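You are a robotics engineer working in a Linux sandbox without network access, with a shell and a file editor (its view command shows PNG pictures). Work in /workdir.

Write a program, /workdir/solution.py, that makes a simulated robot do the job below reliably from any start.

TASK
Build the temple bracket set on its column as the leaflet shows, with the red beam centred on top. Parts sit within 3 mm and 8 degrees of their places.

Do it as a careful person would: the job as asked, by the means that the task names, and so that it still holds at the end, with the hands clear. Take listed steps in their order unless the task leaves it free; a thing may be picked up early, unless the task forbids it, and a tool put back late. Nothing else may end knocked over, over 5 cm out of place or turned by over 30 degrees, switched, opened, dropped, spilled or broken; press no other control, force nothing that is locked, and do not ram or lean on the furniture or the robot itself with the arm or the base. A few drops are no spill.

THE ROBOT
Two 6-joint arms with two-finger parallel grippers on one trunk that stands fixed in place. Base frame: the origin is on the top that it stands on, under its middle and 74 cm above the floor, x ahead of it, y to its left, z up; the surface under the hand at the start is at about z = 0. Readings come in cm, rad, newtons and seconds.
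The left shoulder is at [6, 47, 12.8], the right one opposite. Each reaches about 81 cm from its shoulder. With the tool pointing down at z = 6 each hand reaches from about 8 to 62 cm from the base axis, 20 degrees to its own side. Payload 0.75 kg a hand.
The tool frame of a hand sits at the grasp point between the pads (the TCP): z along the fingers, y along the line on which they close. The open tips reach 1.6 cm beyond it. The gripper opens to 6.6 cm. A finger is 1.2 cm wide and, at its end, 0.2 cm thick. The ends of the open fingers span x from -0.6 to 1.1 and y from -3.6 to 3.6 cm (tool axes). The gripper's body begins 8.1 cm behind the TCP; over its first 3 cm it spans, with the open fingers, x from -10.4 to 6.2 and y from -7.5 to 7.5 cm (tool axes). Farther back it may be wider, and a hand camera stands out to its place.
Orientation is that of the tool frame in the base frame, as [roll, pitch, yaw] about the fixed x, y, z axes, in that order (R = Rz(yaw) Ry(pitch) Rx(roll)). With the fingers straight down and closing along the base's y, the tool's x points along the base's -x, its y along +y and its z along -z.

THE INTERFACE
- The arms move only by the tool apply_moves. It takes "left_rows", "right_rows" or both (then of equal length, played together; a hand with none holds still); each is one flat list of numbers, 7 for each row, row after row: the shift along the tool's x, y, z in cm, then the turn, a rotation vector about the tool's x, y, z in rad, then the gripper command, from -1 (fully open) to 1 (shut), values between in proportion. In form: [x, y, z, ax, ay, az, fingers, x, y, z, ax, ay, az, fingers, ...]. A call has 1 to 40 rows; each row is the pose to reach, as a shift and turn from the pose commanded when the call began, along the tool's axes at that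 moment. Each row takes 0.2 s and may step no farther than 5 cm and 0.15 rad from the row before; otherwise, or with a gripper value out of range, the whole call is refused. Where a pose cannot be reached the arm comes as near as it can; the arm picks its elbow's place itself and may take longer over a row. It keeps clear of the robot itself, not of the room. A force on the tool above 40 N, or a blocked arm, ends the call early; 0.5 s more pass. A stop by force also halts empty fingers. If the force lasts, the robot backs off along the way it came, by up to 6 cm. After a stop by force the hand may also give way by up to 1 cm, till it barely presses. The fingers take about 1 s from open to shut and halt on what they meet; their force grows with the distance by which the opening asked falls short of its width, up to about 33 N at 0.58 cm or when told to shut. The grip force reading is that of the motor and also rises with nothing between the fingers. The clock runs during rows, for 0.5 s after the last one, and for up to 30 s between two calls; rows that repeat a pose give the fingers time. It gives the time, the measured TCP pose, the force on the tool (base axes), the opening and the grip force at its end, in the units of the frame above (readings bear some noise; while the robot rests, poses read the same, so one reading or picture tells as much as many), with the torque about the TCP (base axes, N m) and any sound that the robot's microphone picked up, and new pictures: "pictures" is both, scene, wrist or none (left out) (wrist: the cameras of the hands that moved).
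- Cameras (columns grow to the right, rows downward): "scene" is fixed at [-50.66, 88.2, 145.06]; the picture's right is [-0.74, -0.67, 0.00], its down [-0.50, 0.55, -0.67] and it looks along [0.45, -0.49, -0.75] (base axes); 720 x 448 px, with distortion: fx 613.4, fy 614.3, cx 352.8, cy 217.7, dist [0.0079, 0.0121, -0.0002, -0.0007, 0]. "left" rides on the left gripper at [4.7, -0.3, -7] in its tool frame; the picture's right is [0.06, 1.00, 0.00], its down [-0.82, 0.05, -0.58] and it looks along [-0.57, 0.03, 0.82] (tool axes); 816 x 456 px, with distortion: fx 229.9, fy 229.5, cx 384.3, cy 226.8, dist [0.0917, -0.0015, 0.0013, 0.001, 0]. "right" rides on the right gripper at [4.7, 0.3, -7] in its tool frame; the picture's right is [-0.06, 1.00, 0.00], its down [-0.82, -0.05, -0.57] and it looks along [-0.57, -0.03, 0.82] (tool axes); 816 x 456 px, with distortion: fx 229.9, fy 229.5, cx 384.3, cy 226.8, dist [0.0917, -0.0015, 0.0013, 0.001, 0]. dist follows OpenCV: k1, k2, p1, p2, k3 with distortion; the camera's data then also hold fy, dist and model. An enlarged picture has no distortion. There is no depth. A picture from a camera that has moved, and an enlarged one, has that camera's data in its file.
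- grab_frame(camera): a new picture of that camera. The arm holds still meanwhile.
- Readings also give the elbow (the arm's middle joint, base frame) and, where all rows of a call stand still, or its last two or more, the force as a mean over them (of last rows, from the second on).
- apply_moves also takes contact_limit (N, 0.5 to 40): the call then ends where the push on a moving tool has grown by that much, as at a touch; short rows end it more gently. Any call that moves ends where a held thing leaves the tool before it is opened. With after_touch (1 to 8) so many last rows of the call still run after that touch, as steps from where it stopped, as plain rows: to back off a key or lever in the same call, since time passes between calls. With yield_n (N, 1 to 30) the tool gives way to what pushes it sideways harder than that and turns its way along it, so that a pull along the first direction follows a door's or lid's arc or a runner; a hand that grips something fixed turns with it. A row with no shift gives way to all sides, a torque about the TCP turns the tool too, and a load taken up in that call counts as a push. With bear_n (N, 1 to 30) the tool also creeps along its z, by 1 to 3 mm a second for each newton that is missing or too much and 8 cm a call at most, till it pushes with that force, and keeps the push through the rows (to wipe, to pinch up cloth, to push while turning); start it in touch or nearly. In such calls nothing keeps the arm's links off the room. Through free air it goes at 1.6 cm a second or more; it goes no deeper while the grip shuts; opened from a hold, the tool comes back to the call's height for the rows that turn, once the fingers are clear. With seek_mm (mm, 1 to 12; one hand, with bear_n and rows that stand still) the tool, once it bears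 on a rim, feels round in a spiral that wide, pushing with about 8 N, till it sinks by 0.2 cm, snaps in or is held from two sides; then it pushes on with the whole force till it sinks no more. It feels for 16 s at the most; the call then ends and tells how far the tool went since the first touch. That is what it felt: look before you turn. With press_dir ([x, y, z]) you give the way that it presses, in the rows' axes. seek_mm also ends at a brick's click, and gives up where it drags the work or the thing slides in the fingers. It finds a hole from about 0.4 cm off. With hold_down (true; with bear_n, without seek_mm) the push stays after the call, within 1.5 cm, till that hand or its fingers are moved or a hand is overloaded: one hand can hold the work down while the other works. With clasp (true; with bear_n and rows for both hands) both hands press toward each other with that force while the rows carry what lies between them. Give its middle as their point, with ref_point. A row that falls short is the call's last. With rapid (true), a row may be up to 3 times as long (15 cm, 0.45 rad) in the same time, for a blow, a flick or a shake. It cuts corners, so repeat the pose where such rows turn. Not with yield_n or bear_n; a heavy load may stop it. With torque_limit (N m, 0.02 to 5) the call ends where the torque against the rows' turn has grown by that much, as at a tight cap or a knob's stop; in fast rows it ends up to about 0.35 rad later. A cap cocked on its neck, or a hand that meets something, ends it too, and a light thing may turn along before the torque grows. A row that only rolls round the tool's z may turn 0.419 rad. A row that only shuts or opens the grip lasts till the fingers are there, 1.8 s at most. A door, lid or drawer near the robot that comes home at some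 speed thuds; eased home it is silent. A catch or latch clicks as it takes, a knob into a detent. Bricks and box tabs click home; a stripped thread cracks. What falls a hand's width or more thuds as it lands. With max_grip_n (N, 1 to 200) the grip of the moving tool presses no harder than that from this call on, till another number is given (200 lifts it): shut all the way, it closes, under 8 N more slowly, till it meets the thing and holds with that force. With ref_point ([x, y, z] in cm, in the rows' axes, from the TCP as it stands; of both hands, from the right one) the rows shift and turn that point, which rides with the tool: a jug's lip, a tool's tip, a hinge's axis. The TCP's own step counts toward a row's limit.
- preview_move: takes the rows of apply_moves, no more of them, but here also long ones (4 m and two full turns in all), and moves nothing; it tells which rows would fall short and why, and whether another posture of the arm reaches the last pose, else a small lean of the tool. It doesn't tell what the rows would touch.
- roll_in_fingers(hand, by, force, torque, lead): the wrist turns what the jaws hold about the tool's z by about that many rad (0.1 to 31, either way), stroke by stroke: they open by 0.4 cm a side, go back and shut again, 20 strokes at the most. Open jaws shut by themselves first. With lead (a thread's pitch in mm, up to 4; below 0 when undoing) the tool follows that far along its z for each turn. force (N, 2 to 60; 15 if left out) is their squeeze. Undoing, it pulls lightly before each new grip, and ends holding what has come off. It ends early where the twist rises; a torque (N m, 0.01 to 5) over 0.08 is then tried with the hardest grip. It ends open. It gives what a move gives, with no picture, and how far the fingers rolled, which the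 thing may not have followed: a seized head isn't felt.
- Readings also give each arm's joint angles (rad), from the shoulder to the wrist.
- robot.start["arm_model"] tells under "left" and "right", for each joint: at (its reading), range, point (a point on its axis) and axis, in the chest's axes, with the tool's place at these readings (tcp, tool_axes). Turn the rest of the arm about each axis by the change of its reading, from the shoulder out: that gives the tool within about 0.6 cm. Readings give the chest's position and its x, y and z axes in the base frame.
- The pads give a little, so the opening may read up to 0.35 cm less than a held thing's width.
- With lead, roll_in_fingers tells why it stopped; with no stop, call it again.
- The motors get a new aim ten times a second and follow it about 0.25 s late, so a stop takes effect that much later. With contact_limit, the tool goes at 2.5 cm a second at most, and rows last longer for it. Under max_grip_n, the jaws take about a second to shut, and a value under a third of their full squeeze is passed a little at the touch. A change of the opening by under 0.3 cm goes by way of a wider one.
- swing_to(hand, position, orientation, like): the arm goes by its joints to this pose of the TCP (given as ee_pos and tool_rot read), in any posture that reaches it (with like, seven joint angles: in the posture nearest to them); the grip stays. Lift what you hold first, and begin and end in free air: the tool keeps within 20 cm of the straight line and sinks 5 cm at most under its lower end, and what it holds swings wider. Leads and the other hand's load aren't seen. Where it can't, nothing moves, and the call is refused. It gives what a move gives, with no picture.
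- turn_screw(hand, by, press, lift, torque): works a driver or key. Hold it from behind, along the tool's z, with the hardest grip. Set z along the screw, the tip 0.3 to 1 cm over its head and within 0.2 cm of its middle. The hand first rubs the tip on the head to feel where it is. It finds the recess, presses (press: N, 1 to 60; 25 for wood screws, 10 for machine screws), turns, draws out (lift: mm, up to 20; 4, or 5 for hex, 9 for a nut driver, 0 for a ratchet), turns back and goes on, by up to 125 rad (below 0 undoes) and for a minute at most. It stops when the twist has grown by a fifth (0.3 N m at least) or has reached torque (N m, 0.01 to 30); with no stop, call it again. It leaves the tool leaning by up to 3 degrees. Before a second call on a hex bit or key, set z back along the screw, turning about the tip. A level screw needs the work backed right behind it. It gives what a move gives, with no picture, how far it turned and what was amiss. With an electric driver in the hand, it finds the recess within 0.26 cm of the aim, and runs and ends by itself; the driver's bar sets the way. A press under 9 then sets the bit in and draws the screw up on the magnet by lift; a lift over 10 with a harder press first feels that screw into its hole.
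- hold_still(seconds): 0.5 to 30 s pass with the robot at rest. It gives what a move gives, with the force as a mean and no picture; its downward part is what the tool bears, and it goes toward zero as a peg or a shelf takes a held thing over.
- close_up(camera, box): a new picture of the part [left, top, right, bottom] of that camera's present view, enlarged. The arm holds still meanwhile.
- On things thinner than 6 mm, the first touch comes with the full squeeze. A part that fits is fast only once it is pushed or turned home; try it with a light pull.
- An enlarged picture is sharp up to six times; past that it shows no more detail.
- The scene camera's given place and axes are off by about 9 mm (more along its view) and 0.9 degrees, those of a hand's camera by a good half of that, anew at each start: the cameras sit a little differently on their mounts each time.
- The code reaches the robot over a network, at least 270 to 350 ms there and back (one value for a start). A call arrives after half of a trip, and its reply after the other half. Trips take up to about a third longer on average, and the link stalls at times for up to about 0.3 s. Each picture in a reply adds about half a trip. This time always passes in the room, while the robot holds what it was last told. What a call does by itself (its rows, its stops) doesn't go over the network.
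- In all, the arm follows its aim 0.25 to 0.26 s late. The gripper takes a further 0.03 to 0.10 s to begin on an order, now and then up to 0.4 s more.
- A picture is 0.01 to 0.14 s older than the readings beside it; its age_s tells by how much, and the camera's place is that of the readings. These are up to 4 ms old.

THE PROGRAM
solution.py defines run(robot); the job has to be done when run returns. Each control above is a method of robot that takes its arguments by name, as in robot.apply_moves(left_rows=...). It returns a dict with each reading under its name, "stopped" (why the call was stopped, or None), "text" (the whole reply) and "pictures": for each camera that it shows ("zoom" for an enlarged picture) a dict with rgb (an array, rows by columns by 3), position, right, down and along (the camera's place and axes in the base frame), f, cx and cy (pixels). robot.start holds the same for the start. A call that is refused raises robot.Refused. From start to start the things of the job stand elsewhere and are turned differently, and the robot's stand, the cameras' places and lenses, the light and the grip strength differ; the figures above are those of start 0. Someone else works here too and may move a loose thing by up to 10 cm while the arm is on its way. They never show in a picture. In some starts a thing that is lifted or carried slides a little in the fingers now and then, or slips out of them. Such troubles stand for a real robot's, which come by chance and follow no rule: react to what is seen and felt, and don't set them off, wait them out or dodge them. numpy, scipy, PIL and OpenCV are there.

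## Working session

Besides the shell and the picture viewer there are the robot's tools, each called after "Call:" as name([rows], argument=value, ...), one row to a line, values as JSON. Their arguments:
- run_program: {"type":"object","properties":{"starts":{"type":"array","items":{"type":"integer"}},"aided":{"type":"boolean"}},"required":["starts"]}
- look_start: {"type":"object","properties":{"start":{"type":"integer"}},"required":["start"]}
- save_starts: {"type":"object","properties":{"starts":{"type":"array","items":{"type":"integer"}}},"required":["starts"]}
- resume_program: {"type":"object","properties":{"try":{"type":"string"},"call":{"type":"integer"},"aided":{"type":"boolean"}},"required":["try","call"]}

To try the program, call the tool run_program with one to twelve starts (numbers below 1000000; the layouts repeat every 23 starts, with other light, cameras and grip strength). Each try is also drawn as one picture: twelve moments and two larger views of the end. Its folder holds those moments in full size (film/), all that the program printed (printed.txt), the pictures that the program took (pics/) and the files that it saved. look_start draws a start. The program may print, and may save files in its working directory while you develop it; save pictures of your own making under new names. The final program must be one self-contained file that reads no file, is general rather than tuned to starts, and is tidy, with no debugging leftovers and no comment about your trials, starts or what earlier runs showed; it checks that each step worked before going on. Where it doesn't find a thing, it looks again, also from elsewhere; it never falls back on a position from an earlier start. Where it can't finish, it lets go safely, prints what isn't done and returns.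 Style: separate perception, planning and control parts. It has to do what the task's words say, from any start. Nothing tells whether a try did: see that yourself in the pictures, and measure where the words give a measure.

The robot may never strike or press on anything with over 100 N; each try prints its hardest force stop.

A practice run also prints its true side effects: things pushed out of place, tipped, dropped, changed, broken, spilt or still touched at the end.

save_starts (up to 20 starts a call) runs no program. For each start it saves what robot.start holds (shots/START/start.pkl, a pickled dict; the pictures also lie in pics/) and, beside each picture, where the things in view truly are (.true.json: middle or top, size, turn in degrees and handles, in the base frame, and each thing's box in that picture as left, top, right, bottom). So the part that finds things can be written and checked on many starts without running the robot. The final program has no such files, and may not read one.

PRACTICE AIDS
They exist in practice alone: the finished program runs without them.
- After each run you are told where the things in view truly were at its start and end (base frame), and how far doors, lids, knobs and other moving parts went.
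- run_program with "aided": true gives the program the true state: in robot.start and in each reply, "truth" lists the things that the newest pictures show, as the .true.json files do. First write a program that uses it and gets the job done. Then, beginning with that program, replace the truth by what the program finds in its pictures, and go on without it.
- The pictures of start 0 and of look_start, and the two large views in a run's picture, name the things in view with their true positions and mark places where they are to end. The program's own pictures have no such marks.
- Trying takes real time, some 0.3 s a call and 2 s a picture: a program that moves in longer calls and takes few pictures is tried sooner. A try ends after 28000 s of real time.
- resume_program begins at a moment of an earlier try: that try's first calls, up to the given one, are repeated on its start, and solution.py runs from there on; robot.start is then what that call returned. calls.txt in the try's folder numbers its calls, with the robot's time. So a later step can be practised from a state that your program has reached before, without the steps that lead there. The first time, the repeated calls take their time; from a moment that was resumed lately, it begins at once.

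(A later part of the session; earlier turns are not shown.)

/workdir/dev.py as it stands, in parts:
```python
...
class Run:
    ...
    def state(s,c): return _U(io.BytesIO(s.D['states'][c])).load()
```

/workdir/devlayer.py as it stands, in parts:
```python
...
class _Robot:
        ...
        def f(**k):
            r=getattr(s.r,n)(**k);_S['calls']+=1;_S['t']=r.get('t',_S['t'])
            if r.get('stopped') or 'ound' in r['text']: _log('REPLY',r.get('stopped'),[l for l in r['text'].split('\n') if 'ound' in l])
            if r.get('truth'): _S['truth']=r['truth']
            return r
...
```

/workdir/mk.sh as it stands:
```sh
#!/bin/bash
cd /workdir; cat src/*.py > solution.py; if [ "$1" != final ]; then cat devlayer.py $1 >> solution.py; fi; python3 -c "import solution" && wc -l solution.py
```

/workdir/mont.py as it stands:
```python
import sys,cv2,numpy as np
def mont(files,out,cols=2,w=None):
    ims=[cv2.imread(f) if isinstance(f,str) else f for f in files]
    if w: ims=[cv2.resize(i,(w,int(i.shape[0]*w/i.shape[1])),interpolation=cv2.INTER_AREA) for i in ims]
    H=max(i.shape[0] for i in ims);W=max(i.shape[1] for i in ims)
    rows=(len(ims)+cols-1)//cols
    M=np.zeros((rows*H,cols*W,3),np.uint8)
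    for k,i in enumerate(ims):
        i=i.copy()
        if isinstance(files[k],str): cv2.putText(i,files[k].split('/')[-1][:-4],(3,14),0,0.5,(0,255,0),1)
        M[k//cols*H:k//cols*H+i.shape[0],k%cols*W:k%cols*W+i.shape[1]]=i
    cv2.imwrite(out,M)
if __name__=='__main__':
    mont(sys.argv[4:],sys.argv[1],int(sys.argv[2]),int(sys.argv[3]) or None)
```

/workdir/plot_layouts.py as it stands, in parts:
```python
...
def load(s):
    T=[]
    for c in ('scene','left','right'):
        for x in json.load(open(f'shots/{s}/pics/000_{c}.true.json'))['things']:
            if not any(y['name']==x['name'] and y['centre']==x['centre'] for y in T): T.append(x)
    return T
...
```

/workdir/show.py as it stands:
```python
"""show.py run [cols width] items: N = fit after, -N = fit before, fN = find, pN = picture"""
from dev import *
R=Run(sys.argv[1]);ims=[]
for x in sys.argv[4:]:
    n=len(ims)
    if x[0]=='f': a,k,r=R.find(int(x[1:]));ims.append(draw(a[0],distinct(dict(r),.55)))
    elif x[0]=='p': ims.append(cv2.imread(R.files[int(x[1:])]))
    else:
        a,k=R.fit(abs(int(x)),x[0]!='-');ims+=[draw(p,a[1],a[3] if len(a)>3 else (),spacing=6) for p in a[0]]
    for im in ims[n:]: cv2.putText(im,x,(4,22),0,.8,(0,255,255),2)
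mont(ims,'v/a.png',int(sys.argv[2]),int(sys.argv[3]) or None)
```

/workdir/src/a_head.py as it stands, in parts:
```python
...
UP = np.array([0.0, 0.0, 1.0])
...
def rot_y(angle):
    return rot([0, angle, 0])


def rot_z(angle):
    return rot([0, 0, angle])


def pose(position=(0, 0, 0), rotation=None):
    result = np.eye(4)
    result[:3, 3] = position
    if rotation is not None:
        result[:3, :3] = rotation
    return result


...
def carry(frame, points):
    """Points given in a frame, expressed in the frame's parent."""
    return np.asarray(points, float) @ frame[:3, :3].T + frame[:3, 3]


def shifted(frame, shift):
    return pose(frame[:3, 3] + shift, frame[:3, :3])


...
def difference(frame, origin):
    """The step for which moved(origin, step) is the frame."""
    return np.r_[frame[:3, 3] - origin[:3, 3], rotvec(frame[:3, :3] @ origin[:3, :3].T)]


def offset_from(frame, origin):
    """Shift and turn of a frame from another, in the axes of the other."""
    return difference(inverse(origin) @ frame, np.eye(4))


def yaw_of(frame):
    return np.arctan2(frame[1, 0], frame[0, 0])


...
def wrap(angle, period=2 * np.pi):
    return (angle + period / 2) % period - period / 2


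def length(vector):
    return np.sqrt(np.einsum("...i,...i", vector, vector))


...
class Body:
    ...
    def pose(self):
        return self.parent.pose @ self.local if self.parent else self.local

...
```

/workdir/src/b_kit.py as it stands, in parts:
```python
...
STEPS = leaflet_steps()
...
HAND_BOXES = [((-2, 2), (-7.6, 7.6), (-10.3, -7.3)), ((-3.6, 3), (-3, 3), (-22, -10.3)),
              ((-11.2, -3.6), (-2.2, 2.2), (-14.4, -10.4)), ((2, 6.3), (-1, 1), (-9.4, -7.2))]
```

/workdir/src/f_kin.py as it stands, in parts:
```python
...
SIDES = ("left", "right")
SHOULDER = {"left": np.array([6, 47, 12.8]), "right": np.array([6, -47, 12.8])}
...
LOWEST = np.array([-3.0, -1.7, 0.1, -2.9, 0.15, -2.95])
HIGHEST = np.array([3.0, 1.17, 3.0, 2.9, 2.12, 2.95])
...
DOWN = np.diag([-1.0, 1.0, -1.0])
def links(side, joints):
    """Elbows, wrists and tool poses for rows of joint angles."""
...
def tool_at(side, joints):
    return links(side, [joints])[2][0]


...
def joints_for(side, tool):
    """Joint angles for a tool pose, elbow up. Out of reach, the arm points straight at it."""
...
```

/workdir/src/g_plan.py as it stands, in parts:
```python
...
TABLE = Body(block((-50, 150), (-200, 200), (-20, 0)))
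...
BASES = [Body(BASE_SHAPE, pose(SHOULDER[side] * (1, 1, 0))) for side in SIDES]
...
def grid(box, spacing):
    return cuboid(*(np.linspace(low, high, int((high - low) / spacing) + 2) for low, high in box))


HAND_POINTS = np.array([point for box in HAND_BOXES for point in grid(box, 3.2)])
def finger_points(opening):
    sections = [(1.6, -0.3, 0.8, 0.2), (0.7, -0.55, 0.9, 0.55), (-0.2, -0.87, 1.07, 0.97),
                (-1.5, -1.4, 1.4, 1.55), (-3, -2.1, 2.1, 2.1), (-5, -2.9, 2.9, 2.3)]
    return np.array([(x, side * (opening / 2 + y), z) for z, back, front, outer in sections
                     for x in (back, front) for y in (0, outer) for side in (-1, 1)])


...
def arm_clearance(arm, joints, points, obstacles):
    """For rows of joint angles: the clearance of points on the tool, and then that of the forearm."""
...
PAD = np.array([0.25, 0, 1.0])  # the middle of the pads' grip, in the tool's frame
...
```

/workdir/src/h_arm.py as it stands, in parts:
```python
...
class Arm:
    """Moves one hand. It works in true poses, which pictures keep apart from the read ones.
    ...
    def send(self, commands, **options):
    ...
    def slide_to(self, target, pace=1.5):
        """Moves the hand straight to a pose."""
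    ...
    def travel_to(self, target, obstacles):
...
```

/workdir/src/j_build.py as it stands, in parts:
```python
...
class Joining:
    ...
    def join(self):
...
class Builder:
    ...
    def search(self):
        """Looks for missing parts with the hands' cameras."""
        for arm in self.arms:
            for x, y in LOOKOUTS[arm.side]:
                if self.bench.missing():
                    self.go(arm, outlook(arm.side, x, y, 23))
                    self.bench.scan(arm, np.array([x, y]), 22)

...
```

View /workdir/v/a.png

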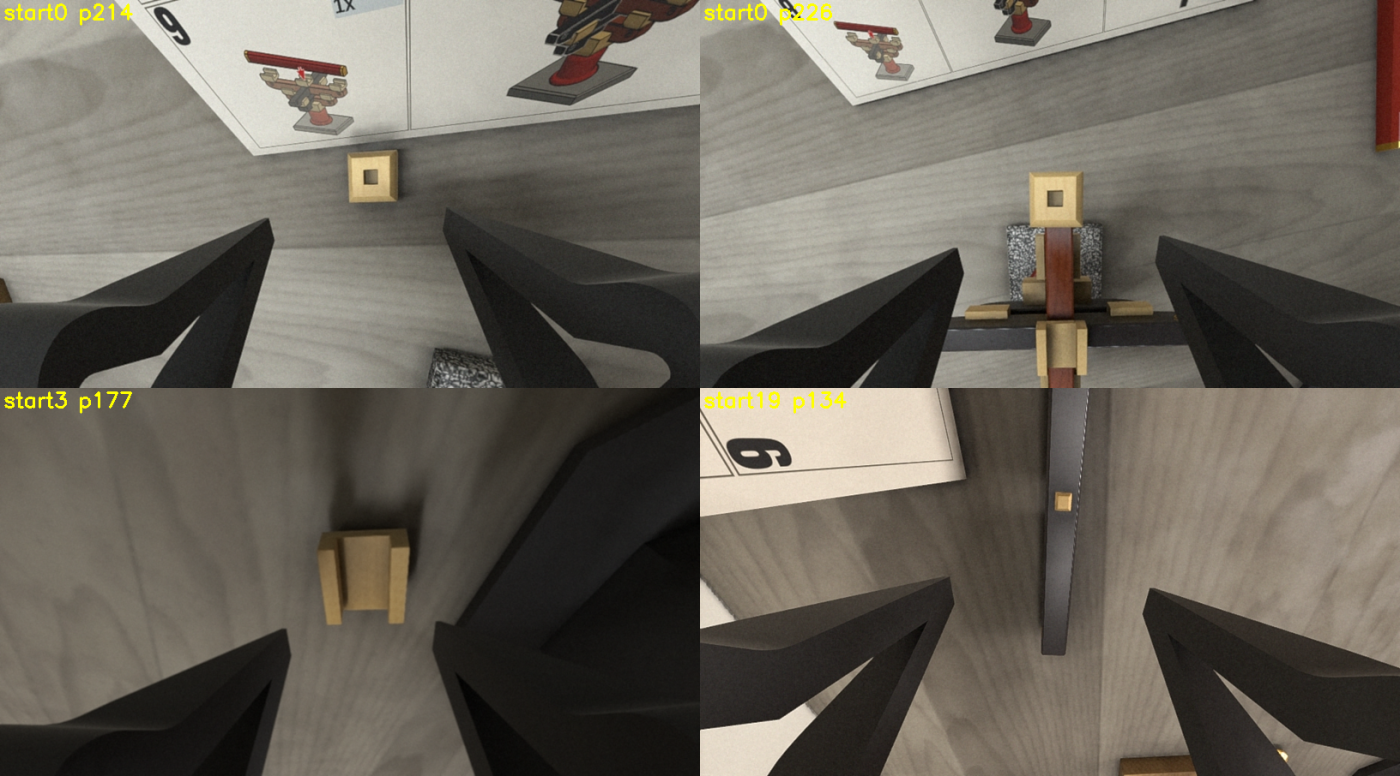

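```bash
cd /workdir && cat > exp/prev.py <<'E'
def run(robot):
    out=[];rng=np.random.default_rng(1);shown=0
    for side in SIDES:
        arm=Arm(robot,side);sh=SHOULDER[side]
        arm.travel_to(pose(sh*(1,1,0)+(26,0,18),DOWN),[TABLE])
        n=0
        while n<(500 if side=='right' else 100):
            r=rng.uniform(11,24);a=rng.uniform(-.5,1.3)*(1 if side=='right' else -1)
            t=pose(sh*(1,1,0)+(r*np.cos(a),r*np.sin(a),1.6+8*(rng.random()<.25)),rot_z(rng.uniform(0,6.28))@rot_y(rng.uniform(-.8,.8))@DOWN)@pose(-PAD)
            j=joints_for(side,t)
            if (j<LOWEST).any() or (j>HIGHEST).any(): continue
            ps=links(side,np.linspace(arm.joints,j,5)[1:])[2]
            rows=[float(v) for p in ps for v in (*offset_from(p,arm.command),-1)]
            try: tx=robot.preview_move(**{side+'_rows':rows})['text']
            except robot.Refused as e: tx='REF '+str(e)
            out.append((side,t,j,tx));n+=1
    pickle.dump(out,open('prev.pkl','wb'))
E
./mk.sh exp/prev.py
```

```text
1992 solution.py
```

Call:
run_program(starts=[3], aided=true)

```text
start 3: the program ran to its end; ended at 196 s after 602 calls; force stops 0; side effects: none; picture: runs/013_start3/film.png
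truly, at the start (base frame, cm): stone-footed column middle [37.1, -4.9, 4.5], turned -86.0 degrees; large bearing block middle [23.6, -7.8, 1.8], turned -108.0 degrees; short reddish arm middle [15.9, 20.3, 1.6], turned -40.0 degrees; short black arm middle [17.0, 0.7, 1.6], turned -164.0 degrees; long reddish arm middle [37.0, 24.1, 1.6], turned 103.0 degrees; long black arm middle [48.1, -2.1, 1.6], turned -99.0 degrees; small bearing block middle [34.1, -29.3, 1.2], turned -25.0 degrees; small bearing block middle [41.6, -15.9, 1.2], turned -8.0 degrees; small bearing block middle [34.2, -23.6, 1.2], turned 174.0 degrees; small bearing block middle [21.3, -45.5, 1.2], turned -70.0 degrees; small bearing block middle [21.5, -20.4, 1.2], turned 118.0 degrees; small bearing block middle [31.3, -15.9, 1.2], turned -93.0 degrees; small bearing block middle [42.4, -47.9, 1.2], turned -99.0 degrees; eave beam middle [48.5, -32.7, 1.2], turned -92.0 degrees; lattice panel middle [39.8, 49.2, 6.5], turned 0.0 degrees; plain panel middle [39.8, 44.8, 6.5], turned 0.0 degrees
truly, at the end (base frame, cm): stone-footed column middle [37.1, -4.9, 4.5], turned -86.0 degrees; large bearing block middle [23.6, -7.8, 1.8], turned -108.0 degrees; short reddish arm middle [15.9, 20.3, 1.6], turned -40.0 degrees; short black arm middle [17.0, 0.7, 1.6], turned -164.0 degrees; long reddish arm middle [37.0, 24.1, 1.6], turned 103.0 degrees; long black arm middle [48.1, -2.1, 1.6], turned -99.0 degrees; small bearing block middle [34.1, -29.3, 1.2], turned -25.0 degrees; small bearing block middle [41.6, -15.9, 1.2], turned -8.0 degrees; small bearing block middle [34.2, -23.6, 1.2], turned 174.0 degrees; small bearing block middle [21.3, -45.5, 1.2], turned -70.0 degrees; small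 bearing block middle [21.5, -20.4, 1.2], turned 118.0 degrees; small bearing block middle [31.3, -15.9, 1.2], turned -93.0 degrees; small bearing block middle [42.4, -47.9, 1.2], turned -99.0 degrees; eave beam middle [48.5, -32.7, 1.2], turned -92.0 degrees; lattice panel middle [39.8, 49.2, 6.5], turned 0.0 degrees; plain panel middle [39.8, 44.8, 6.5], turned 0.0 degrees
```

```bash
cd /workdir && cat > t2.py <<'E'
from dev import *
import re,collections
O=pickle.load(open('runs/013_start3/prev.pkl','rb'))
C=collections.Counter(re.sub(r'-?\d+\.?\d*','#',o[3])[:330] for o in O)
for k,v in C.most_common(8): print(v,k)
E
python3 t2.py
```

```text
383 every row is in reach
85 right hand would fall short: row # (row #: the arm would meet the robot's body; short by # cm and # rad; no clear posture reaches the last pose from here; it does with the tool turned by [#, #, #] rad about the base axes)
50 right hand would fall short: row # (row #: the arm would meet the robot's body; short by # cm and # rad; no clear posture reaches the last pose from here)
26 right hand would fall short: row #, # (row #: the arm would meet the robot's body; short by # cm and # rad; no clear posture reaches the last pose from here)
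22 left hand would fall short: row # (row #: the arm would meet the robot's body; short by # cm and # rad; no clear posture reaches the last pose from here; it does with the tool turned by [#, #, #] rad about the base axes)
12 right hand would fall short: row # (row #: joint # at its end (# is at the shoulder); short by # cm and # rad; another posture of the arm reaches the last pose)
9 left hand would fall short: row # (row #: the arm would meet the robot's body; short by # cm and # rad; no clear posture reaches the last pose from here)
5 right hand would fall short: row # (row #: the arm would meet the robot's body; short by # cm and # rad; another posture of the arm reaches the last pose)
```

```bash
cd /workdir && cat > t2.py <<'E'
from dev import *
import re,collections
O=pickle.load(open('runs/013_start3/prev.pkl','rb'))
for o in O:
    if 'at its end' in o[3]: print(o[2].round(2),re.search(r'joint \d.*?rad',o[3]).group(0)[:8],re.search(r'short by.*?rad',o[3]).group(0))
O=[o for o in O if 'at its end' not in o[3] and 'REF' not in o[3]]
bad=np.array(['meet' in o[3] for o in O])
short=np.array([float(re.findall(r'short by (\S+) cm',o[3])[-1]) if b else 0 for o,b in zip(O,bad)])
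pts=np.array([p for box in HAND_BOXES for p in grid(box,1.5)]);pts=np.r_[pts,finger_points(6.6)]
class A: error=np.zeros(6)
g=[];rz=[]
for o in O:
    A.side=o[0];g.append(arm_clearance(A,[o[2]],pts,BASES)[0,:-1].min())
    p=carry(o[1],pts);rz.append(np.c_[length(p[:,:2]-SHOULDER[o[0]][:2]),p[:,2]])
g=np.array(g)
for lo in np.arange(-3,4.5,.5): m=(g>=lo)&(g<lo+.5);print(lo,m.sum(),bad[m].sum(),short[m&bad].round(1)[:12])
im=np.full((800,800,3),255,np.uint8)
for q,b in zip(rz,bad):
    if not b:
        for r,z in q: cv2.circle(im,(int(r*30),int(799-z*30)),1,(0,150,0),-1)
for k in range(0,27,2): cv2.line(im,(k*30,0),(k*30,799),(200,200,200));cv2.line(im,(0,799-k*30),(799,799-k*30),(200,200,200));cv2.putText(im,str(k),(k*30,795),0,.4,0);cv2.putText(im,str(k),(0,795-k*30),0,.4,0)
cv2.imwrite('v/a.png',im[:,:560])
for o,b,gg,s in zip(O,bad,g,short):
    if b and gg>1.5: print(o[2].round(2),round(gg,1),s,'r %.1f z %.1f'%(length(o[1][:2,3]-SHOULDER[o[0]][:2]),o[1][2,3]))
E
python3 t2.py | head -70
```

```text
[-1.11 -0.3   2.31 -0.02  1.2   2.82] joint 6  short by 0.7 cm and 0.401 rad
[-1.09 -0.31  2.64 -0.02  0.83  2.64] joint 6  short by 0.9 cm and 0.559 rad
[-1.12 -0.61  2.53  0.04  1.17  2.49] joint 6  short by 0.8 cm and 0.663 rad
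[ 1.2  -0.3   2.63  0.06  0.85 -2.27] joint 6  short by 1.4 cm and 0.942 rad
[ 1.06 -0.02  2.16  0.24  1.59 -2.8 ] joint 6  short by 0.9 cm and 0.506 rad
[ 1.14 -0.29  2.62 -0.01  0.77 -2.9 ] joint 6  short by 0.5 cm and 0.279 rad
[ 1.51 -0.65  2.57 -0.24  1.14 -1.84] joint 6  short by 1.3 cm and 1.1 rad
[ 1.15 -0.92  2.68 -0.18  1.29 -2.01] joint 6  short by 0.9 cm and 0.96 rad
[ 0.54 -0.42  2.43  0.13  1.39 -2.7 ] joint 6  short by 0.6 cm and 0.593 rad
[ 0.78 -0.28  2.37  0.18  1.48 -2.77] joint 6  short by 0.7 cm and 0.524 rad
[ 0.93 -0.3   2.36  0.14  1.45 -2.81] joint 6  short by 0.7 cm and 0.471 rad
[ 1.49 -0.31  2.69 -0.45  0.69 -1.64] joint 6  short by 1.8 cm and 1.065 rad
[ 1.34 -0.58  2.53 -0.26  1.12 -1.76] joint 6  short by 1.4 cm and 1.187 rad
[ 0.81  0.19  2.33  0.32  1.36 -2.89] joint 6  short by 0.7 cm and 0.454 rad
[ 0.81 -0.26  2.62 -0.21  0.64 -2.31] joint 6  short by 0.9 cm and 0.698 rad
-3.0 8 8 [0.8 2.1 5.8 1.8 3.3 1.1 2.  1.3]
-2.5 8 7 [5.4 1.2 4.3 5.4 4.9 0.6 5.3]
-2.0 10 9 [6.  4.7 5.4 5.5 0.5 0.6 4.9 0.5 1.2]
-1.5 20 18 [3.1 4.6 0.7 0.9 0.3 1.1 4.3 1.1 0.4 4.9 5.6 1. ]
-1.0 22 19 [4.4 4.7 1.5 2.5 4.  5.1 6.9 4.7 4.7 4.9 4.2 1.3]
-0.5 28 25 [2.5 1.1 1.9 2.7 4.6 3.2 3.1 3.4 0.4 3.4 3.4 2.9]
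0.0 34 24 [3.8 2.6 2.8 4.2 2.6 6.4 3.8 2.3 1.  0.7 0.3 2.6]
0.5 35 26 [1.3 2.8 1.4 2.  2.2 2.9 2.2 3.5 3.2 2.3 3.  3.1]
1.0 29 16 [2.2 2.  0.7 2.6 2.7 1.5 1.2 3.8 1.5 3.7 1.6 2.4]
1.5 30 12 [1.4 1.6 2.  3.1 3.5 1.1 1.5 3.  1.6 1.6 0.9 0.8]
2.0 31 12 [0.6 0.7 0.7 1.5 1.5 1.2 1.  0.6 0.4 1.2 0.7 0.6]
2.5 37 6 [0.8 0.5 0.4 0.3 0.6 1.5]
3.0 22 0 []
3.5 31 1 [0.6]
4.0 221 0 []
[-0.83 -0.24  2.7   0.69  0.85  0.98] 2.5 0.6 r 19.2 z 2.4
[ 0.8  -0.49  2.82 -0.47  0.67  1.33] 2.7 0.8 r 17.5 z 2.6
[ 0.09 -0.13  2.77 -1.08  0.89  2.48] 2.9 0.5 r 21.2 z 2.5
[ 0.18 -0.48  2.85 -0.67  0.66  1.6 ] 2.3 0.7 r 18.1 z 2.6
[ 1.16 -0.29  2.68 -0.42  0.89 -1.  ] 1.9 1.4 r 16.9 z 2.5
[ 0.25 -0.2   2.7  -0.71  0.93  2.33] 2.5 0.7 r 18.4 z 2.6
[ 0.43 -0.33  2.66 -0.08  0.84  2.04] 2.5 0.4 r 17.3 z 2.6
[ 1.52 -0.2   2.65 -0.48  0.99 -0.72] 1.6 1.6 r 16.5 z 2.4
[ 0.39 -0.41  2.72  0.01  0.83 -0.69] 2.1 1.5 r 15.8 z 2.6
[ 0.71 -0.39  2.71 -0.2   0.74  1.14] 2.8 0.3 r 17.9 z 2.6
[ 0.51 -0.36  2.69  0.15  0.83  1.41] 2.0 1.5 r 16.8 z 2.6
[ 0.56 -0.34  2.8   0.77  0.78  1.09] 1.7 2.0 r 18.5 z 2.3
[ 0.66 -0.31  2.79 -0.94  0.45 -1.56] 2.3 1.2 r 23.2 z 2.3
[-0.37 -0.37  2.72  0.35  0.8  -1.68] 2.2 1.0 r 17.4 z 2.6
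[ 0.64 -0.    2.47  0.22  1.22 -2.89] 1.7 3.1 r 15.0 z 2.6
[ 0.47 -0.07  2.69  0.76  1.07 -2.61] 1.8 3.5 r 17.5 z 2.5
[ 0.1  -0.32  2.89  1.16  0.73 -2.25] 2.5 0.6 r 20.2 z 2.5
[ 0.78 -0.49  2.85 -0.23  0.37  0.4 ] 3.8 0.6 r 20.4 z 2.6
[-0.91 -0.13  2.62  0.57  1.    0.7 ] 2.4 0.4 r 18.1 z 2.3
[ 0.67 -0.35  2.68  0.07  0.89  0.57] 1.9 1.1 r 15.6 z 2.6
[-0.64 -0.49  2.81  0.37  0.68 -1.19] 2.7 0.6 r 17.2 z 2.6
[ 1.01 -0.32  2.66 -0.19  0.87  2.07] 2.1 1.2 r 16.9 z 2.6
[ 0.47 -0.06  2.66  0.81  1.03 -2.54] 2.7 1.5 r 19.3 z 2.5
[ 0.84 -0.34  2.8  -0.74  0.78 -1.11] 1.6 1.5 r 18.2 z 2.4
[-0.31 -0.42  2.74  0.25  0.74  1.91] 2.2 0.7 r 17.2 z 2.5
[ 0.62 -0.48  2.8  -0.34  0.74 -1.81] 1.7 3.0 r 16.3 z 2.5
[-0.73 -0.32  2.71  0.43  0.89  1.  ] 1.5 1.6 r 16.4 z 2.5
[ 0.62 -0.25  2.64  0.35  0.96 -2.35] 1.7 1.6 r 16.5 z 2.6
[ 0.11 -0.25  2.7   0.58  0.91  0.9 ] 1.8 0.9 r 17.4 z 2.4
[ 1.43 -0.35  2.46 -0.14  1.57  2.91] 2.3 0.6 r 11.3 z 10.6
[ 0.99 -0.19  2.65 -0.52  0.98 -0.74] 1.8 0.8 r 17.0 z 2.4
```

View /workdir/v/a.png

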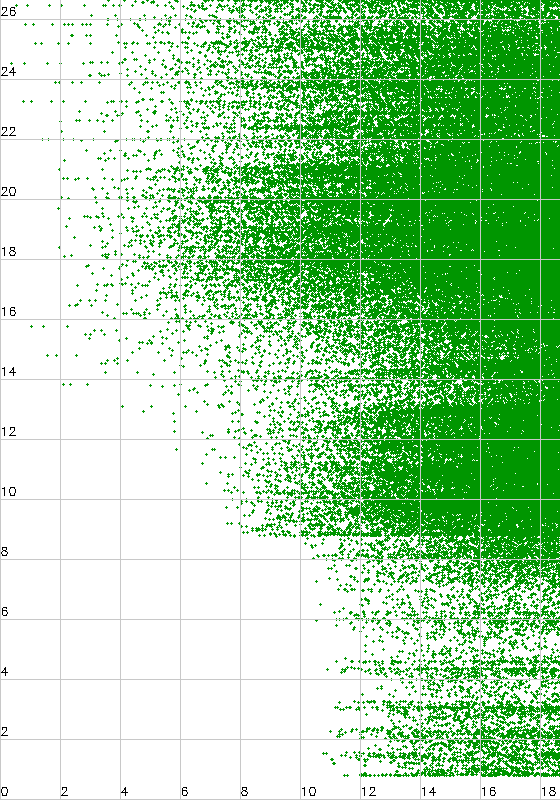

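```bash
cd /workdir && cat > t3.py <<'E'
from dev import *
for r,lo,hi in(('012_start3',405,424),('012_start8',322,330)):
  R=Run(r)
  for m in R.D['moves']:
    if lo<=m['c']<=hi:
        t=tool_at(m['side'],m['after']);c=tool_at(m['side'],m['cmd'])
        print(m['c'],t[:3,3],m['after'],'cmd-read',(m['cmd']-m['after']).round(3)*100,'slack',m['slack']*100)
E
python3 t3.py; tail -22 runs/012_start8/log.txt | grep -v "^ *File\|~~\|^    [a-z]" | cut -c1-180
```

```text
405 [ 21.86 -46.09  11.48] [-0.17 -0.6   2.51  0.19  1.28 -2.16] cmd-read [ 0.6 -0.5  0.7 -0.6 -0.8  0.4] slack [-0.33 -0.76  0.55  1.43 -0.48  0.23]
407 [ 21.27 -45.7    7.89] [-0.15 -0.59  2.63  0.2   1.12 -2.17] cmd-read [  1.4   5.7   7.8   0.9 -12.9  -0.8] slack [ 0.39 -0.04  0.24  0.71 -0.36  0.53]
409 [ 21.13 -45.63   6.54] [-0.16 -0.56  2.67  0.22  1.06 -2.2 ] cmd-read [  2.7  11.6   9.9   1.3 -20.9  -1.5] slack [ 0.81  0.68  0.96  0.55 -1.08 -0.09]
411 [ 21.14 -45.65   6.45] [-0.16 -0.56  2.67  0.22  1.05 -2.2 ] cmd-read [  3.7  12.   10.6   0.8 -19.8  -2. ] slack [ 1.53  1.4   1.68  0.74 -1.8  -0.74]
413 [ 21.18 -45.64   6.36] [-0.16 -0.56  2.67  0.22  1.05 -2.2 ] cmd-read [  3.7  12.7  10.4   0.7 -19.6  -2.3] slack [ 1.71  1.58  1.86  0.74 -1.98 -0.92]
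415 [ 21.09 -45.58   6.19] [-0.16 -0.55  2.67  0.22  1.05 -2.21] cmd-read [  3.7  12.5  10.    0.6 -19.4  -1.7] slack [ 1.89  1.76  2.04  0.74 -2.16 -1.1 ]
417 [ 21.08 -45.53   6.17] [-0.16 -0.55  2.67  0.22  1.05 -2.21] cmd-read [  3.7  13.1   9.9   0.5 -19.5  -2.1] slack [ 2.07  1.94  2.22  0.74 -2.34 -1.2 ]
420 [ 21.63 -45.34  13.35] [-0.17 -0.65  2.47  0.22  1.35 -2.16] cmd-read [  4.1   3.   11.7  -1.3 -14.3  -0.4] slack [ 2.25  2.12  2.4   0.74 -2.52 -1.38]
421 [ 21.69 -46.57  14.36] [-0.2  -0.65  2.43  0.18  1.39 -2.17] cmd-read [  3.8   4.7  13.7  -1.7 -15.8   0.3] slack [ 2.25  2.84  3.12  0.02 -3.24 -0.98]
422 [ 21.66 -46.58  13.9 ] [-0.19 -0.64  2.44  0.17  1.38 -2.16] cmd-read [  3.9   4.4  13.5  -1.5 -15.2   0.3] slack [ 2.97  3.56  3.84 -0.7  -3.96 -0.39]
423 [ 21.54 -46.24  13.72] [ 0.06 -0.71  2.48 -0.01  1.32  1.26] cmd-read [  5.4   3.   13.5  -1.6 -14.4   3.7] slack [ 3.38  4.01  4.56 -0.94 -4.68 -0.18]
424 [ 21.26 -45.25  13.48] [ 0.38 -0.73  2.51 -0.21  1.32  1.62] cmd-read [  6.9   3.5  13.5  -2.1 -13.7   8. ] slack [ 4.1   4.44  5.28 -1.06 -5.4   0.54]
322 [35.06  8.89 17.44] [-0.94  0.78  0.57  0.05  2.13 -2.9 ] cmd-read [-0.1  1.7 -1.2  0.6  0.4  0. ] slack [-0.12  1.53  0.93 -0.16 -1.03  0.18]
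324 [34.32 10.07 16.79] [-0.94  0.79  0.61  0.08  2.18 -2.9 ] cmd-read [-1.1  4.1 -1.5  3.4 13.  -0.8] slack [ 0.04  1.5   0.21  0.02 -0.46  0.26]
326 [34.27 44.01 21.5 ] [-0.01 -0.26  1.9  -0.14  1.49 -0.04] cmd-read [ -8.7  -0.9 -15.5  13.9  19.5 -10.6] slack [-0.51  2.22 -0.51  0.74  0.26 -0.19]
 388.7 c325  fit204 p 156 sba 161:0.82 0.0s
 388.7 c325    off [-8.40 -2.59 5.40|-0.9 -12.4 0.1] err [0.70 -0.58 -0.25|0.6 -1.5 -3.1] slip [-0.09 0.01 0.03|-0.1 -0.4 0.1]
 388.7 c325 SETBACK the short black arm and its seat do not show clearly
 394.0 c326 SETBACK the left arm fell short
 394.0 c326 Traceback (most recent call last):
    Builder(robot).build()
<run_path>.Setback: the left arm fell short

 394.0 c326 END cpu 52
```

```bash
cd /workdir && cat > exp/short.py <<'E'
def run(robot):
    arm=Arm(robot,'right');sh=SHOULDER['right'];f=robot.apply_moves
    class Rb:
        def apply_moves(s,**k):
            r=f(**k);s.r=r;return r
    arm.robot=Rb()
    def say(tag):
        r=arm.robot.r;print(tag,'|',r['stopped'],'|',[l[:260] for l in r['text'].split('\n') if not l.startswith(('left_','right_','chest','t:'))],difference(arm.command,arm.reading).round(2))
    t=tool_at('right',[-0.15,-0.59,2.63,0.2,1.12,-2.17])
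    arm.travel_to(shifted(t,8*UP),[TABLE]);say('a');print(list(arm.robot.r))
    for dz in (0,-1.7,-2.3,-3,-5):
        arm.slack[:]=0;arm.slide_to(shifted(t,dz*UP));say(dz)
    arm.send([arm.command]);say('hold')
    arm.slack[:]=0;arm.slide_to(shifted(t,8*UP));say('up')
E
./mk.sh exp/short.py
```

```text
1989 solution.py
```

Call:
run_program(starts=[3], aided=true)

```text
start 3: the program ran to its end; ended at 17 s after 8 calls; force stops 0; side effects: none; picture: runs/014_start3/film.png
truly, at the start (base frame, cm): stone-footed column middle [37.1, -4.9, 4.5], turned -86.0 degrees; large bearing block middle [23.6, -7.8, 1.8], turned -108.0 degrees; short reddish arm middle [15.9, 20.3, 1.6], turned -40.0 degrees; short black arm middle [17.0, 0.7, 1.6], turned -164.0 degrees; long reddish arm middle [37.0, 24.1, 1.6], turned 103.0 degrees; long black arm middle [48.1, -2.1, 1.6], turned -99.0 degrees; small bearing block middle [34.1, -29.3, 1.2], turned -25.0 degrees; small bearing block middle [41.6, -15.9, 1.2], turned -8.0 degrees; small bearing block middle [34.2, -23.6, 1.2], turned 174.0 degrees; small bearing block middle [21.3, -45.5, 1.2], turned -70.0 degrees; small bearing block middle [21.5, -20.4, 1.2], turned 118.0 degrees; small bearing block middle [31.3, -15.9, 1.2], turned -93.0 degrees; small bearing block middle [42.4, -47.9, 1.2], turned -99.0 degrees; eave beam middle [48.5, -32.7, 1.2], turned -92.0 degrees; lattice panel middle [39.8, 49.2, 6.5], turned 0.0 degrees; plain panel middle [39.8, 44.8, 6.5], turned 0.0 degrees
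truly, at the end (base frame, cm): stone-footed column middle [37.1, -4.9, 4.5], turned -86.0 degrees; large bearing block middle [23.6, -7.8, 1.8], turned -108.0 degrees; short reddish arm middle [15.9, 20.3, 1.6], turned -40.0 degrees; short black arm middle [17.0, 0.7, 1.6], turned -164.0 degrees; long reddish arm middle [37.0, 24.1, 1.6], turned 103.0 degrees; long black arm middle [48.1, -2.1, 1.6], turned -99.0 degrees; small bearing block middle [34.1, -29.3, 1.2], turned -25.0 degrees; small bearing block middle [41.6, -15.9, 1.2], turned -8.0 degrees; small bearing block middle [34.2, -23.6, 1.2], turned 174.0 degrees; small bearing block middle [21.3, -45.5, 1.2], turned -70.0 degrees; small bearing block middle [21.5, -20.4, 1.2], turned 118.0 degrees; small bearing block middle [31.3, -15.9, 1.2], turned -93.0 degrees; small bearing block middle [42.4, -47.9, 1.2], turned -99.0 degrees; eave beam middle [48.5, -32.7, 1.2], turned -92.0 degrees; lattice panel middle [39.8, 49.2, 6.5], turned 0.0 degrees; plain panel middle [39.8, 44.8, 6.5], turned 0.0 degrees
a | None | ["right joints allow a turn about the tool's z of: [5.061, -0.873]"] [-0.12  0.04 -0.15 -0.   -0.    0.  ]
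['stopped', 'text', 't', 'left_ee_pos', 'left_tool_rot', 'left_contact_force', 'left_moment', 'left_opening', 'left_grasp_force', 'left_joint angles', 'left_elbow', 'right_ee_pos', 'right_tool_rot', 'right_contact_force', 'right_moment', 'right_opening', 'right_grasp_force', 'right_joint angles', 'right_elbow', "right joints allow a turn about the tool's z of", 'chest position', 'chest axes', 'truth', 'pictures']
0 | None | ["right joints allow a turn about the tool's z of: [0.0, 0.0]"] [-0.13  0.12 -0.4   0.    0.01  0.  ]
-1.7 | None | ["right hand out of reach, approached as far as the arm can: row 2 (row 2: the arm would meet the robot's body; short by 1.0 cm and 0.0 rad)", "right joints allow a turn about the tool's z of: [0.0, 0.0]"] [-0.15  0.01 -1.93 -0.    0.02 -0.  ]
-2.3 | None | ["right hand out of reach, approached as far as the arm can: row 4 (row 4: the arm would meet the robot's body; short by 0.3 cm and 0.0 rad)", "right joints allow a turn about the tool's z of: [0.0, 0.0]"] [-0.33 -0.08 -2.42 -0.    0.03 -0.  ]
-3 | None | ["right hand out of reach, approached as far as the arm can: row 4 (row 4: the arm would meet the robot's body; short by 0.7 cm and 0.0 rad)", "right joints allow a turn about the tool's z of: [0.0, 0.0]"] [-0.38 -0.13 -3.09 -0.    0.03 -0.  ]
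-5 | None | ["right hand out of reach, approached as far as the arm can: row 6 (row 6: the arm would meet the robot's body; short by 1.4 cm and 0.017 rad)", "right joints allow a turn about the tool's z of: [0.0, 0.0]"] [-0.42 -0.13 -5.06 -0.01  0.05 -0.  ]
hold | None | ["right joints allow a turn about the tool's z of: [0.0, 0.0]"] [-0.4  -0.14 -5.03 -0.01  0.05 -0.  ]
up | None | ["right joints allow a turn about the tool's z of: [5.061, -0.873]"] [ 0.14 -0.11 -4.21 -0.02  0.03 -0.  ]
```

```bash
cd /workdir && cat > t2.py <<'E'
from dev import *
import re
O=pickle.load(open('runs/013_start3/prev.pkl','rb'))
O=[o for o in O if 'at its end' not in o[3] and 'REF' not in o[3]]
bad=np.array(['meet' in o[3] for o in O])
pts=np.r_[HAND_POINTS,finger_points(6.6)]
P=np.array([carry(o[1],pts)-SHOULDER[o[0]]*(1,1,0) for o in O]);r=length(P[...,:2]);z=P[...,2]
res=[]
for r1,z1,r2,z2,r3,z3 in itertools.product(np.arange(11.5,14.1,.5),(2,3,4,5),np.arange(7.5,11.1,.5),(6,8,10,12),(5,6,7,8,9),(14,16,18,20)):
    g=np.minimum(np.maximum(r-r1,z-z1),np.maximum(r-np.interp(z,[z2,z3],[r2,r3]),z-z3)).min(1)
    res.append((4*((g>0)&bad).sum()+((g<=0)&~bad).sum(),((g>0)&bad).sum(),r1,z1,r2,z2,r3,z3))
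for x in sorted(res)[:8]: print(np.array(x))
print(len(bad),bad.sum())
E
python3 t2.py
```

```text
[72.   6.  13.   5.  10.5  6.   5.  14. ]
[74.  7. 13.  5.  9.  8.  5. 14.]
[74.   8.  13.   5.   7.5  8.   5.  14. ]
[74.   8.  13.   5.   8.5  6.   5.  14. ]
[75.  6. 13.  5. 11.  6.  5. 14.]
[75.  8. 13.  5.  8.  8.  5. 14.]
[75.  8. 13.  5.  9.  6.  5. 14.]
[76.   6.  13.   5.  10.5  6.   6.  14. ]
585 202
```

```bash
cd /workdir && cat > t2.py <<'E'
from dev import *
for r in('012_start13','012_start3','012_start0','012_start19'):
    R=Run(r);B=R.state(max(R.D['states']));b=B.bench.built
    print(r,' | '.join('%d: %.2f %.2f %.1f'%(i,*(p.pose[:2,3]-(b[0].pose@s.place)[:2,3]),np.degrees(wrap(yaw_of(p.pose)-yaw_of(b[0].pose@s.place),p.kind.period))) for i,(p,s) in enumerate(zip(b,STEPS)) if i in(1,2,3,8,9,11,12)))
E
python3 t2.py; ls runs/012_start13 runs/014_start3; ls shots/0 shots/0/pics; head -c 700 shots/0/pics/*scene*.true.json
```

```text
012_start13 1: 0.00 0.04 -0.1 | 2: 0.01 0.02 0.2 | 3: -0.04 0.03 0.1 | 8: 0.02 -0.03 -0.3 | 9: -0.00 -0.11 -0.2 | 11: 0.01 -0.03 -0.6 | 12: 0.02 -0.11 -0.3
012_start3 1: 0.00 0.02 -0.7 | 2: 0.04 -0.00 -1.2 | 3: 0.09 -0.00 -0.8 | 8: 0.05 -0.05 -1.7 | 9: 0.04 -0.03 -1.2 | 11: 0.37 0.02 -2.3
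012_start0 1: 0.03 -0.02 -0.1 | 2: 0.11 -0.01 0.6 | 3: 0.09 0.01 -0.1 | 8: 0.06 -0.08 -0.0 | 9: 0.16 -0.19 -0.0 | 11: 0.08 -0.06 -0.2
012_start19 1: -0.04 0.02 -0.1 | 2: -0.08 0.02 0.1 | 3: -0.08 0.01 -0.1 | 8: -0.17 -0.03 0.2
runs/012_start13:
calls.txt
dev.pkl
film
film.png
log.txt
pics
printed.txt
solution.py

runs/014_start3:
calls.txt
film
film.png
log.txt
pics
printed.txt
solution.py
shots/0:
pics
start.pkl

shots/0/pics:
000_left.json
000_left.png
000_left.true.json
000_right.json
000_right.png
000_right.true.json
000_scene.json
000_scene.png
000_scene.true.json
{"time_s": 0.0, "things": [{"name": "stone-footed column", "centre": [30.9, -8.9, 4.5], "size": [14.0, 10.4, 9.0], "yaw": -11.0, "tilt": 0, "foot_top_z": [0.0, 9.0], "box": [347, 199, 401, 245]}, {"name": "large bearing block", "centre": [41.6, 7.4, 1.8], "size": [5.7, 5.7, 3.5], "yaw": -155.0, "tilt": 0, "foot_top_z": [0.0, 3.5], "box": [299, 218, 319, 237]}, {"name": "short reddish arm", "centre": [41.6, 19.6, 1.6], "size": [13.6, 1.8, 3.2], "yaw": -95.0, "tilt": 0, "foot_top_z": [0.0, 3.3], "box": [261, 242, 294, 269]}, {"name": "short black arm", "centre": [16.6, 24.0, 1.6], "size": [13.6, 1.8, 3.2], "yaw": 62.0, "tilt": 0, "foot_top_z": [0.0, 3.3], "box": [311, 302, 356, 324]}, {"name":
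```

```bash
cd /workdir && cat bundle.py; grep -h "eave" all_truth.txt | head -1 | cut -c1-10; python3 -c "
from plot_layouts import load
print([t for t in load(0) if 'eave' in t['name']])"; python3 show.py 012_start13 2 800 204 228 246
```

```text
"""refine the kit's dimensions from many logged fits. bundle.py [write] runs..."""
import dev,re,sys
from dev import *
G=dev.__dict__
src=open('src/b_kit.py').read();head=src[:src.index('@dataclass')];tail=src[src.index('@dataclass'):src.index('def finger_shape')]
names=[];vals=[]
def templ(text,scope=None):
    out=[];cur='top'
    for line in text.split('\n'):
        m=re.match(r'def (\w+)|([A-Z_]+) =',line)
        if m: cur=m.group(1) or m.group(2)
        if cur.startswith('SHORT_'): cur='SHORT'
        def sub(m):
            key=(cur,m.group(0))
            if key not in names: names.append(key);vals.append(float(m.group(0)))
            return '@%d@'%names.index(key)
        out.append(re.sub(r'\d+\.\d+',sub,line) if not line.startswith('#') and (scope is None or 'arm_shape(' in line) else line)
    return '\n'.join(out)
T=templ(head)+templ(tail,1);v0=np.array(vals)
def build(v):
    ns=dict(G);exec(re.sub(r'@(\d+)@',lambda m:repr(float(v[int(m.group(1))])),T),ns);return ns
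data=[];cams=[]
for name in [a for a in sys.argv[1:] if a!='write']:
  for d in sorted(glob.glob('runs/'+name)):
    R=Run(d[5:]);last={}
    for l in open(d+'/log.txt'):
        m=re.search(r'fit(\d+) p (\d+) (\D.*) [\d.]+s',l)
        if m:
            e=[(int(a),float(b)) for a,b in re.findall(r'(\d+):([\d.]+)',m.group(3))]
            last[int(m.group(2))]=(int(m.group(1)),all(b>.78 or n<25 for n,b in e) and ' x ' not in l)
    for i,ok in list(last.values())[::int(os.environ.get('SKIP',1))]:
        if ok:
            a,k=R.fit(i);pic=a[0][0];pic.rgb=pic.rgb.astype(np.uint8);key=(d,pic.name)
            if pic.name=='scene': continue
            if key not in cams: cams.append(key)
            data.append((pic,a[1],a[3],cams.index(key)))
print(len(data),'pictures',len(v0),'params')
v=v0.copy();N=len(v);NC=3*len(cams)
for it in range(6):
    ns=build(v);pert=[build(v+1e-3*np.eye(N)[k]) for k in range(N)]
    dC={kind.name:np.stack([(p['KINDS'][i].shape.corners-kind.shape.corners)/1e-3 for p in pert],-1) for i,kind in enumerate(ns['KINDS'])}
    SH={k.name:k.shape for k in ns['KINDS']}
    H=np.zeros((N+NC,N+NC));g=np.zeros(N+NC);rs=[]
    for pic,bodies,covers,cam in data:
        u8=pic.rgb;pic.rgb=u8.astype(np.float32);tool=pic.camera.parent;free={tool:np.array([.1,.1,.1,.01,.01,.01])};loose={tool:np.ones(6)};dP={}
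        stacked=bodies[0].kind is COLUMN and any(b.parent for b in bodies)
        for n,b in enumerate(bodies):
            b.shape=SH[b.kind.name];dP[b]=np.zeros((3,N))
            if b.parent is tool: b.expected=None;free[b]=np.array([.05,.05,.05,.01,.01,.01]);loose[b]=np.ones(6)
            elif b.parent is not None:
                rel=lambda s:(inverse(s['STEPS'][STEPS[n].base].place)@s['STEPS'][n].place)[:3,3]
                z=rel(ns)[2];b.expected=upright(*b.local[:2,3],z,yaw_of(b.local));b.local=b.expected
                dP[b][2]=[(p['STEPS'][n].place[2,3]-ns['STEPS'][n].place[2,3])/1e-3 for p in pert]
                free[b]=np.array([.05,.05,.005,.002,.002,.02]);loose[b]=np.array([.2,.2,.005,.002,.002,.1])
            elif not stacked: free[b]=SLIDE/4;loose[b]=SLIDE
        fit([pic],bodies,free,covers)
        o=Outline(pic,bodies,4,covers);off,w=o.candidates(4);pic.rgb=u8
        if len(off)<20: continue
        odds=w*np.exp(-.5*(off/1.5)**2);k=odds.argmax(1);r=off[np.arange(len(k)),k];W=odds.max(1)/(odds.sum(1)+.15)/.5**2*.3
        W*=np.where((o.sides==STONE).any(0),.3,1)
        local=carry(inverse(pic.camera.pose),o.points);pull=np.c_[o.across,-(o.across*local[:,:2]).sum(1)/local[:,2]]@pic.camera.pose[:3,:3].T*pic.focal/local[:,2:]
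        J=np.zeros((len(r),N+NC))
        for n,b in enumerate(bodies):
            s=o.owner==n
            if not s.any(): continue
            p=carry(inverse(b.pose),o.points[s]);A,Bq=b.shape.edges[:,0],b.shape.edges[:,1];D=Bq-A
            t=np.clip(((p[:,None]-A)*D).sum(-1)/(D*D).sum(-1),0,1);e=length(A+t[...,None]*D-p[:,None]).argmin(1);t=t[np.arange(len(e)),e][:,None,None]
            ia=length(A[e][:,None]-b.shape.corners).argmin(1);ib=length(Bq[e][:,None]-b.shape.corners).argmin(1);d=dC[b.kind.name]
            J[s,:N]=np.einsum('si,sik->sk',pull[s]@b.pose[:3,:3],(1-t)*d[ia]+t*d[ib])+pull[s]@dP[b]
        J[:,N+3*cam:N+3*cam+3]=np.c_[(o.across*(o.pixels-pic.centre)).sum(1)/100,o.across]
        S=np.c_[o.slopes(list(loose)),o.bloom_slopes()];P=np.diag((np.concatenate([*loose.values(),np.full(8,.3)])+1e-5)**-2.)
        K=np.linalg.inv(S.T@(S*W[:,None])+P);X=J.T@(S*W[:,None])
        H+=J.T@(J*W[:,None])-X@K@X.T;g+=J.T@(W*r)-X@K@(S.T@(W*r));rs.append((np.sqrt(W@r**2/W.sum()),W.mean()))
    Hn=H[:N,:N]+np.diag([1e9 if f in('COLUMN_TOP','LARGE_FLOOR','SMALL_FLOOR','ARM_HEIGHT','SHORT','LONG_REDDISH','LONG_BLACK') or s in('2.3','0.6','3.5','9.0') else .03**-2 for f,s in names]);step=np.linalg.solve(Hn,g[:N]);v=v+1.5*step;print(it,np.mean(rs,0).round(4).tolist(),flush=True)
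sd=np.sqrt(np.diag(np.linalg.inv(Hn)))
cur=None
for (f,s),x,e in zip(names,v,sd):
    print(('\n'+f+': ' if f!=cur else '')+'%s>%.3f%s '%(s,x,'?' if e>.008 else ''),end='');cur=f
full=np.linalg.solve(H+np.diag(np.r_[np.full(N,.02**-2),np.full(NC,1e-2)]),g);print('\nlens (f %, cx, cy px)',full[N:].reshape(-1,3).round(2).tolist())
if 'write' in sys.argv:
    open('src/b_kit.py','w').write(re.sub(r'@(\d+)@',lambda m:repr(round(float(v[int(m.group(1))]),2)),T)+src[src.index('def finger_shape'):])
    eave b
[{'name': 'eave beam', 'centre': [49.8, -46.2, 1.2], 'size': [24.0, 1.8, 2.4], 'yaw': 2.0, 'tilt': 0, 'foot_top_z': [0.0, 2.4], 'box': [383, 122, 433, 154]}]
```

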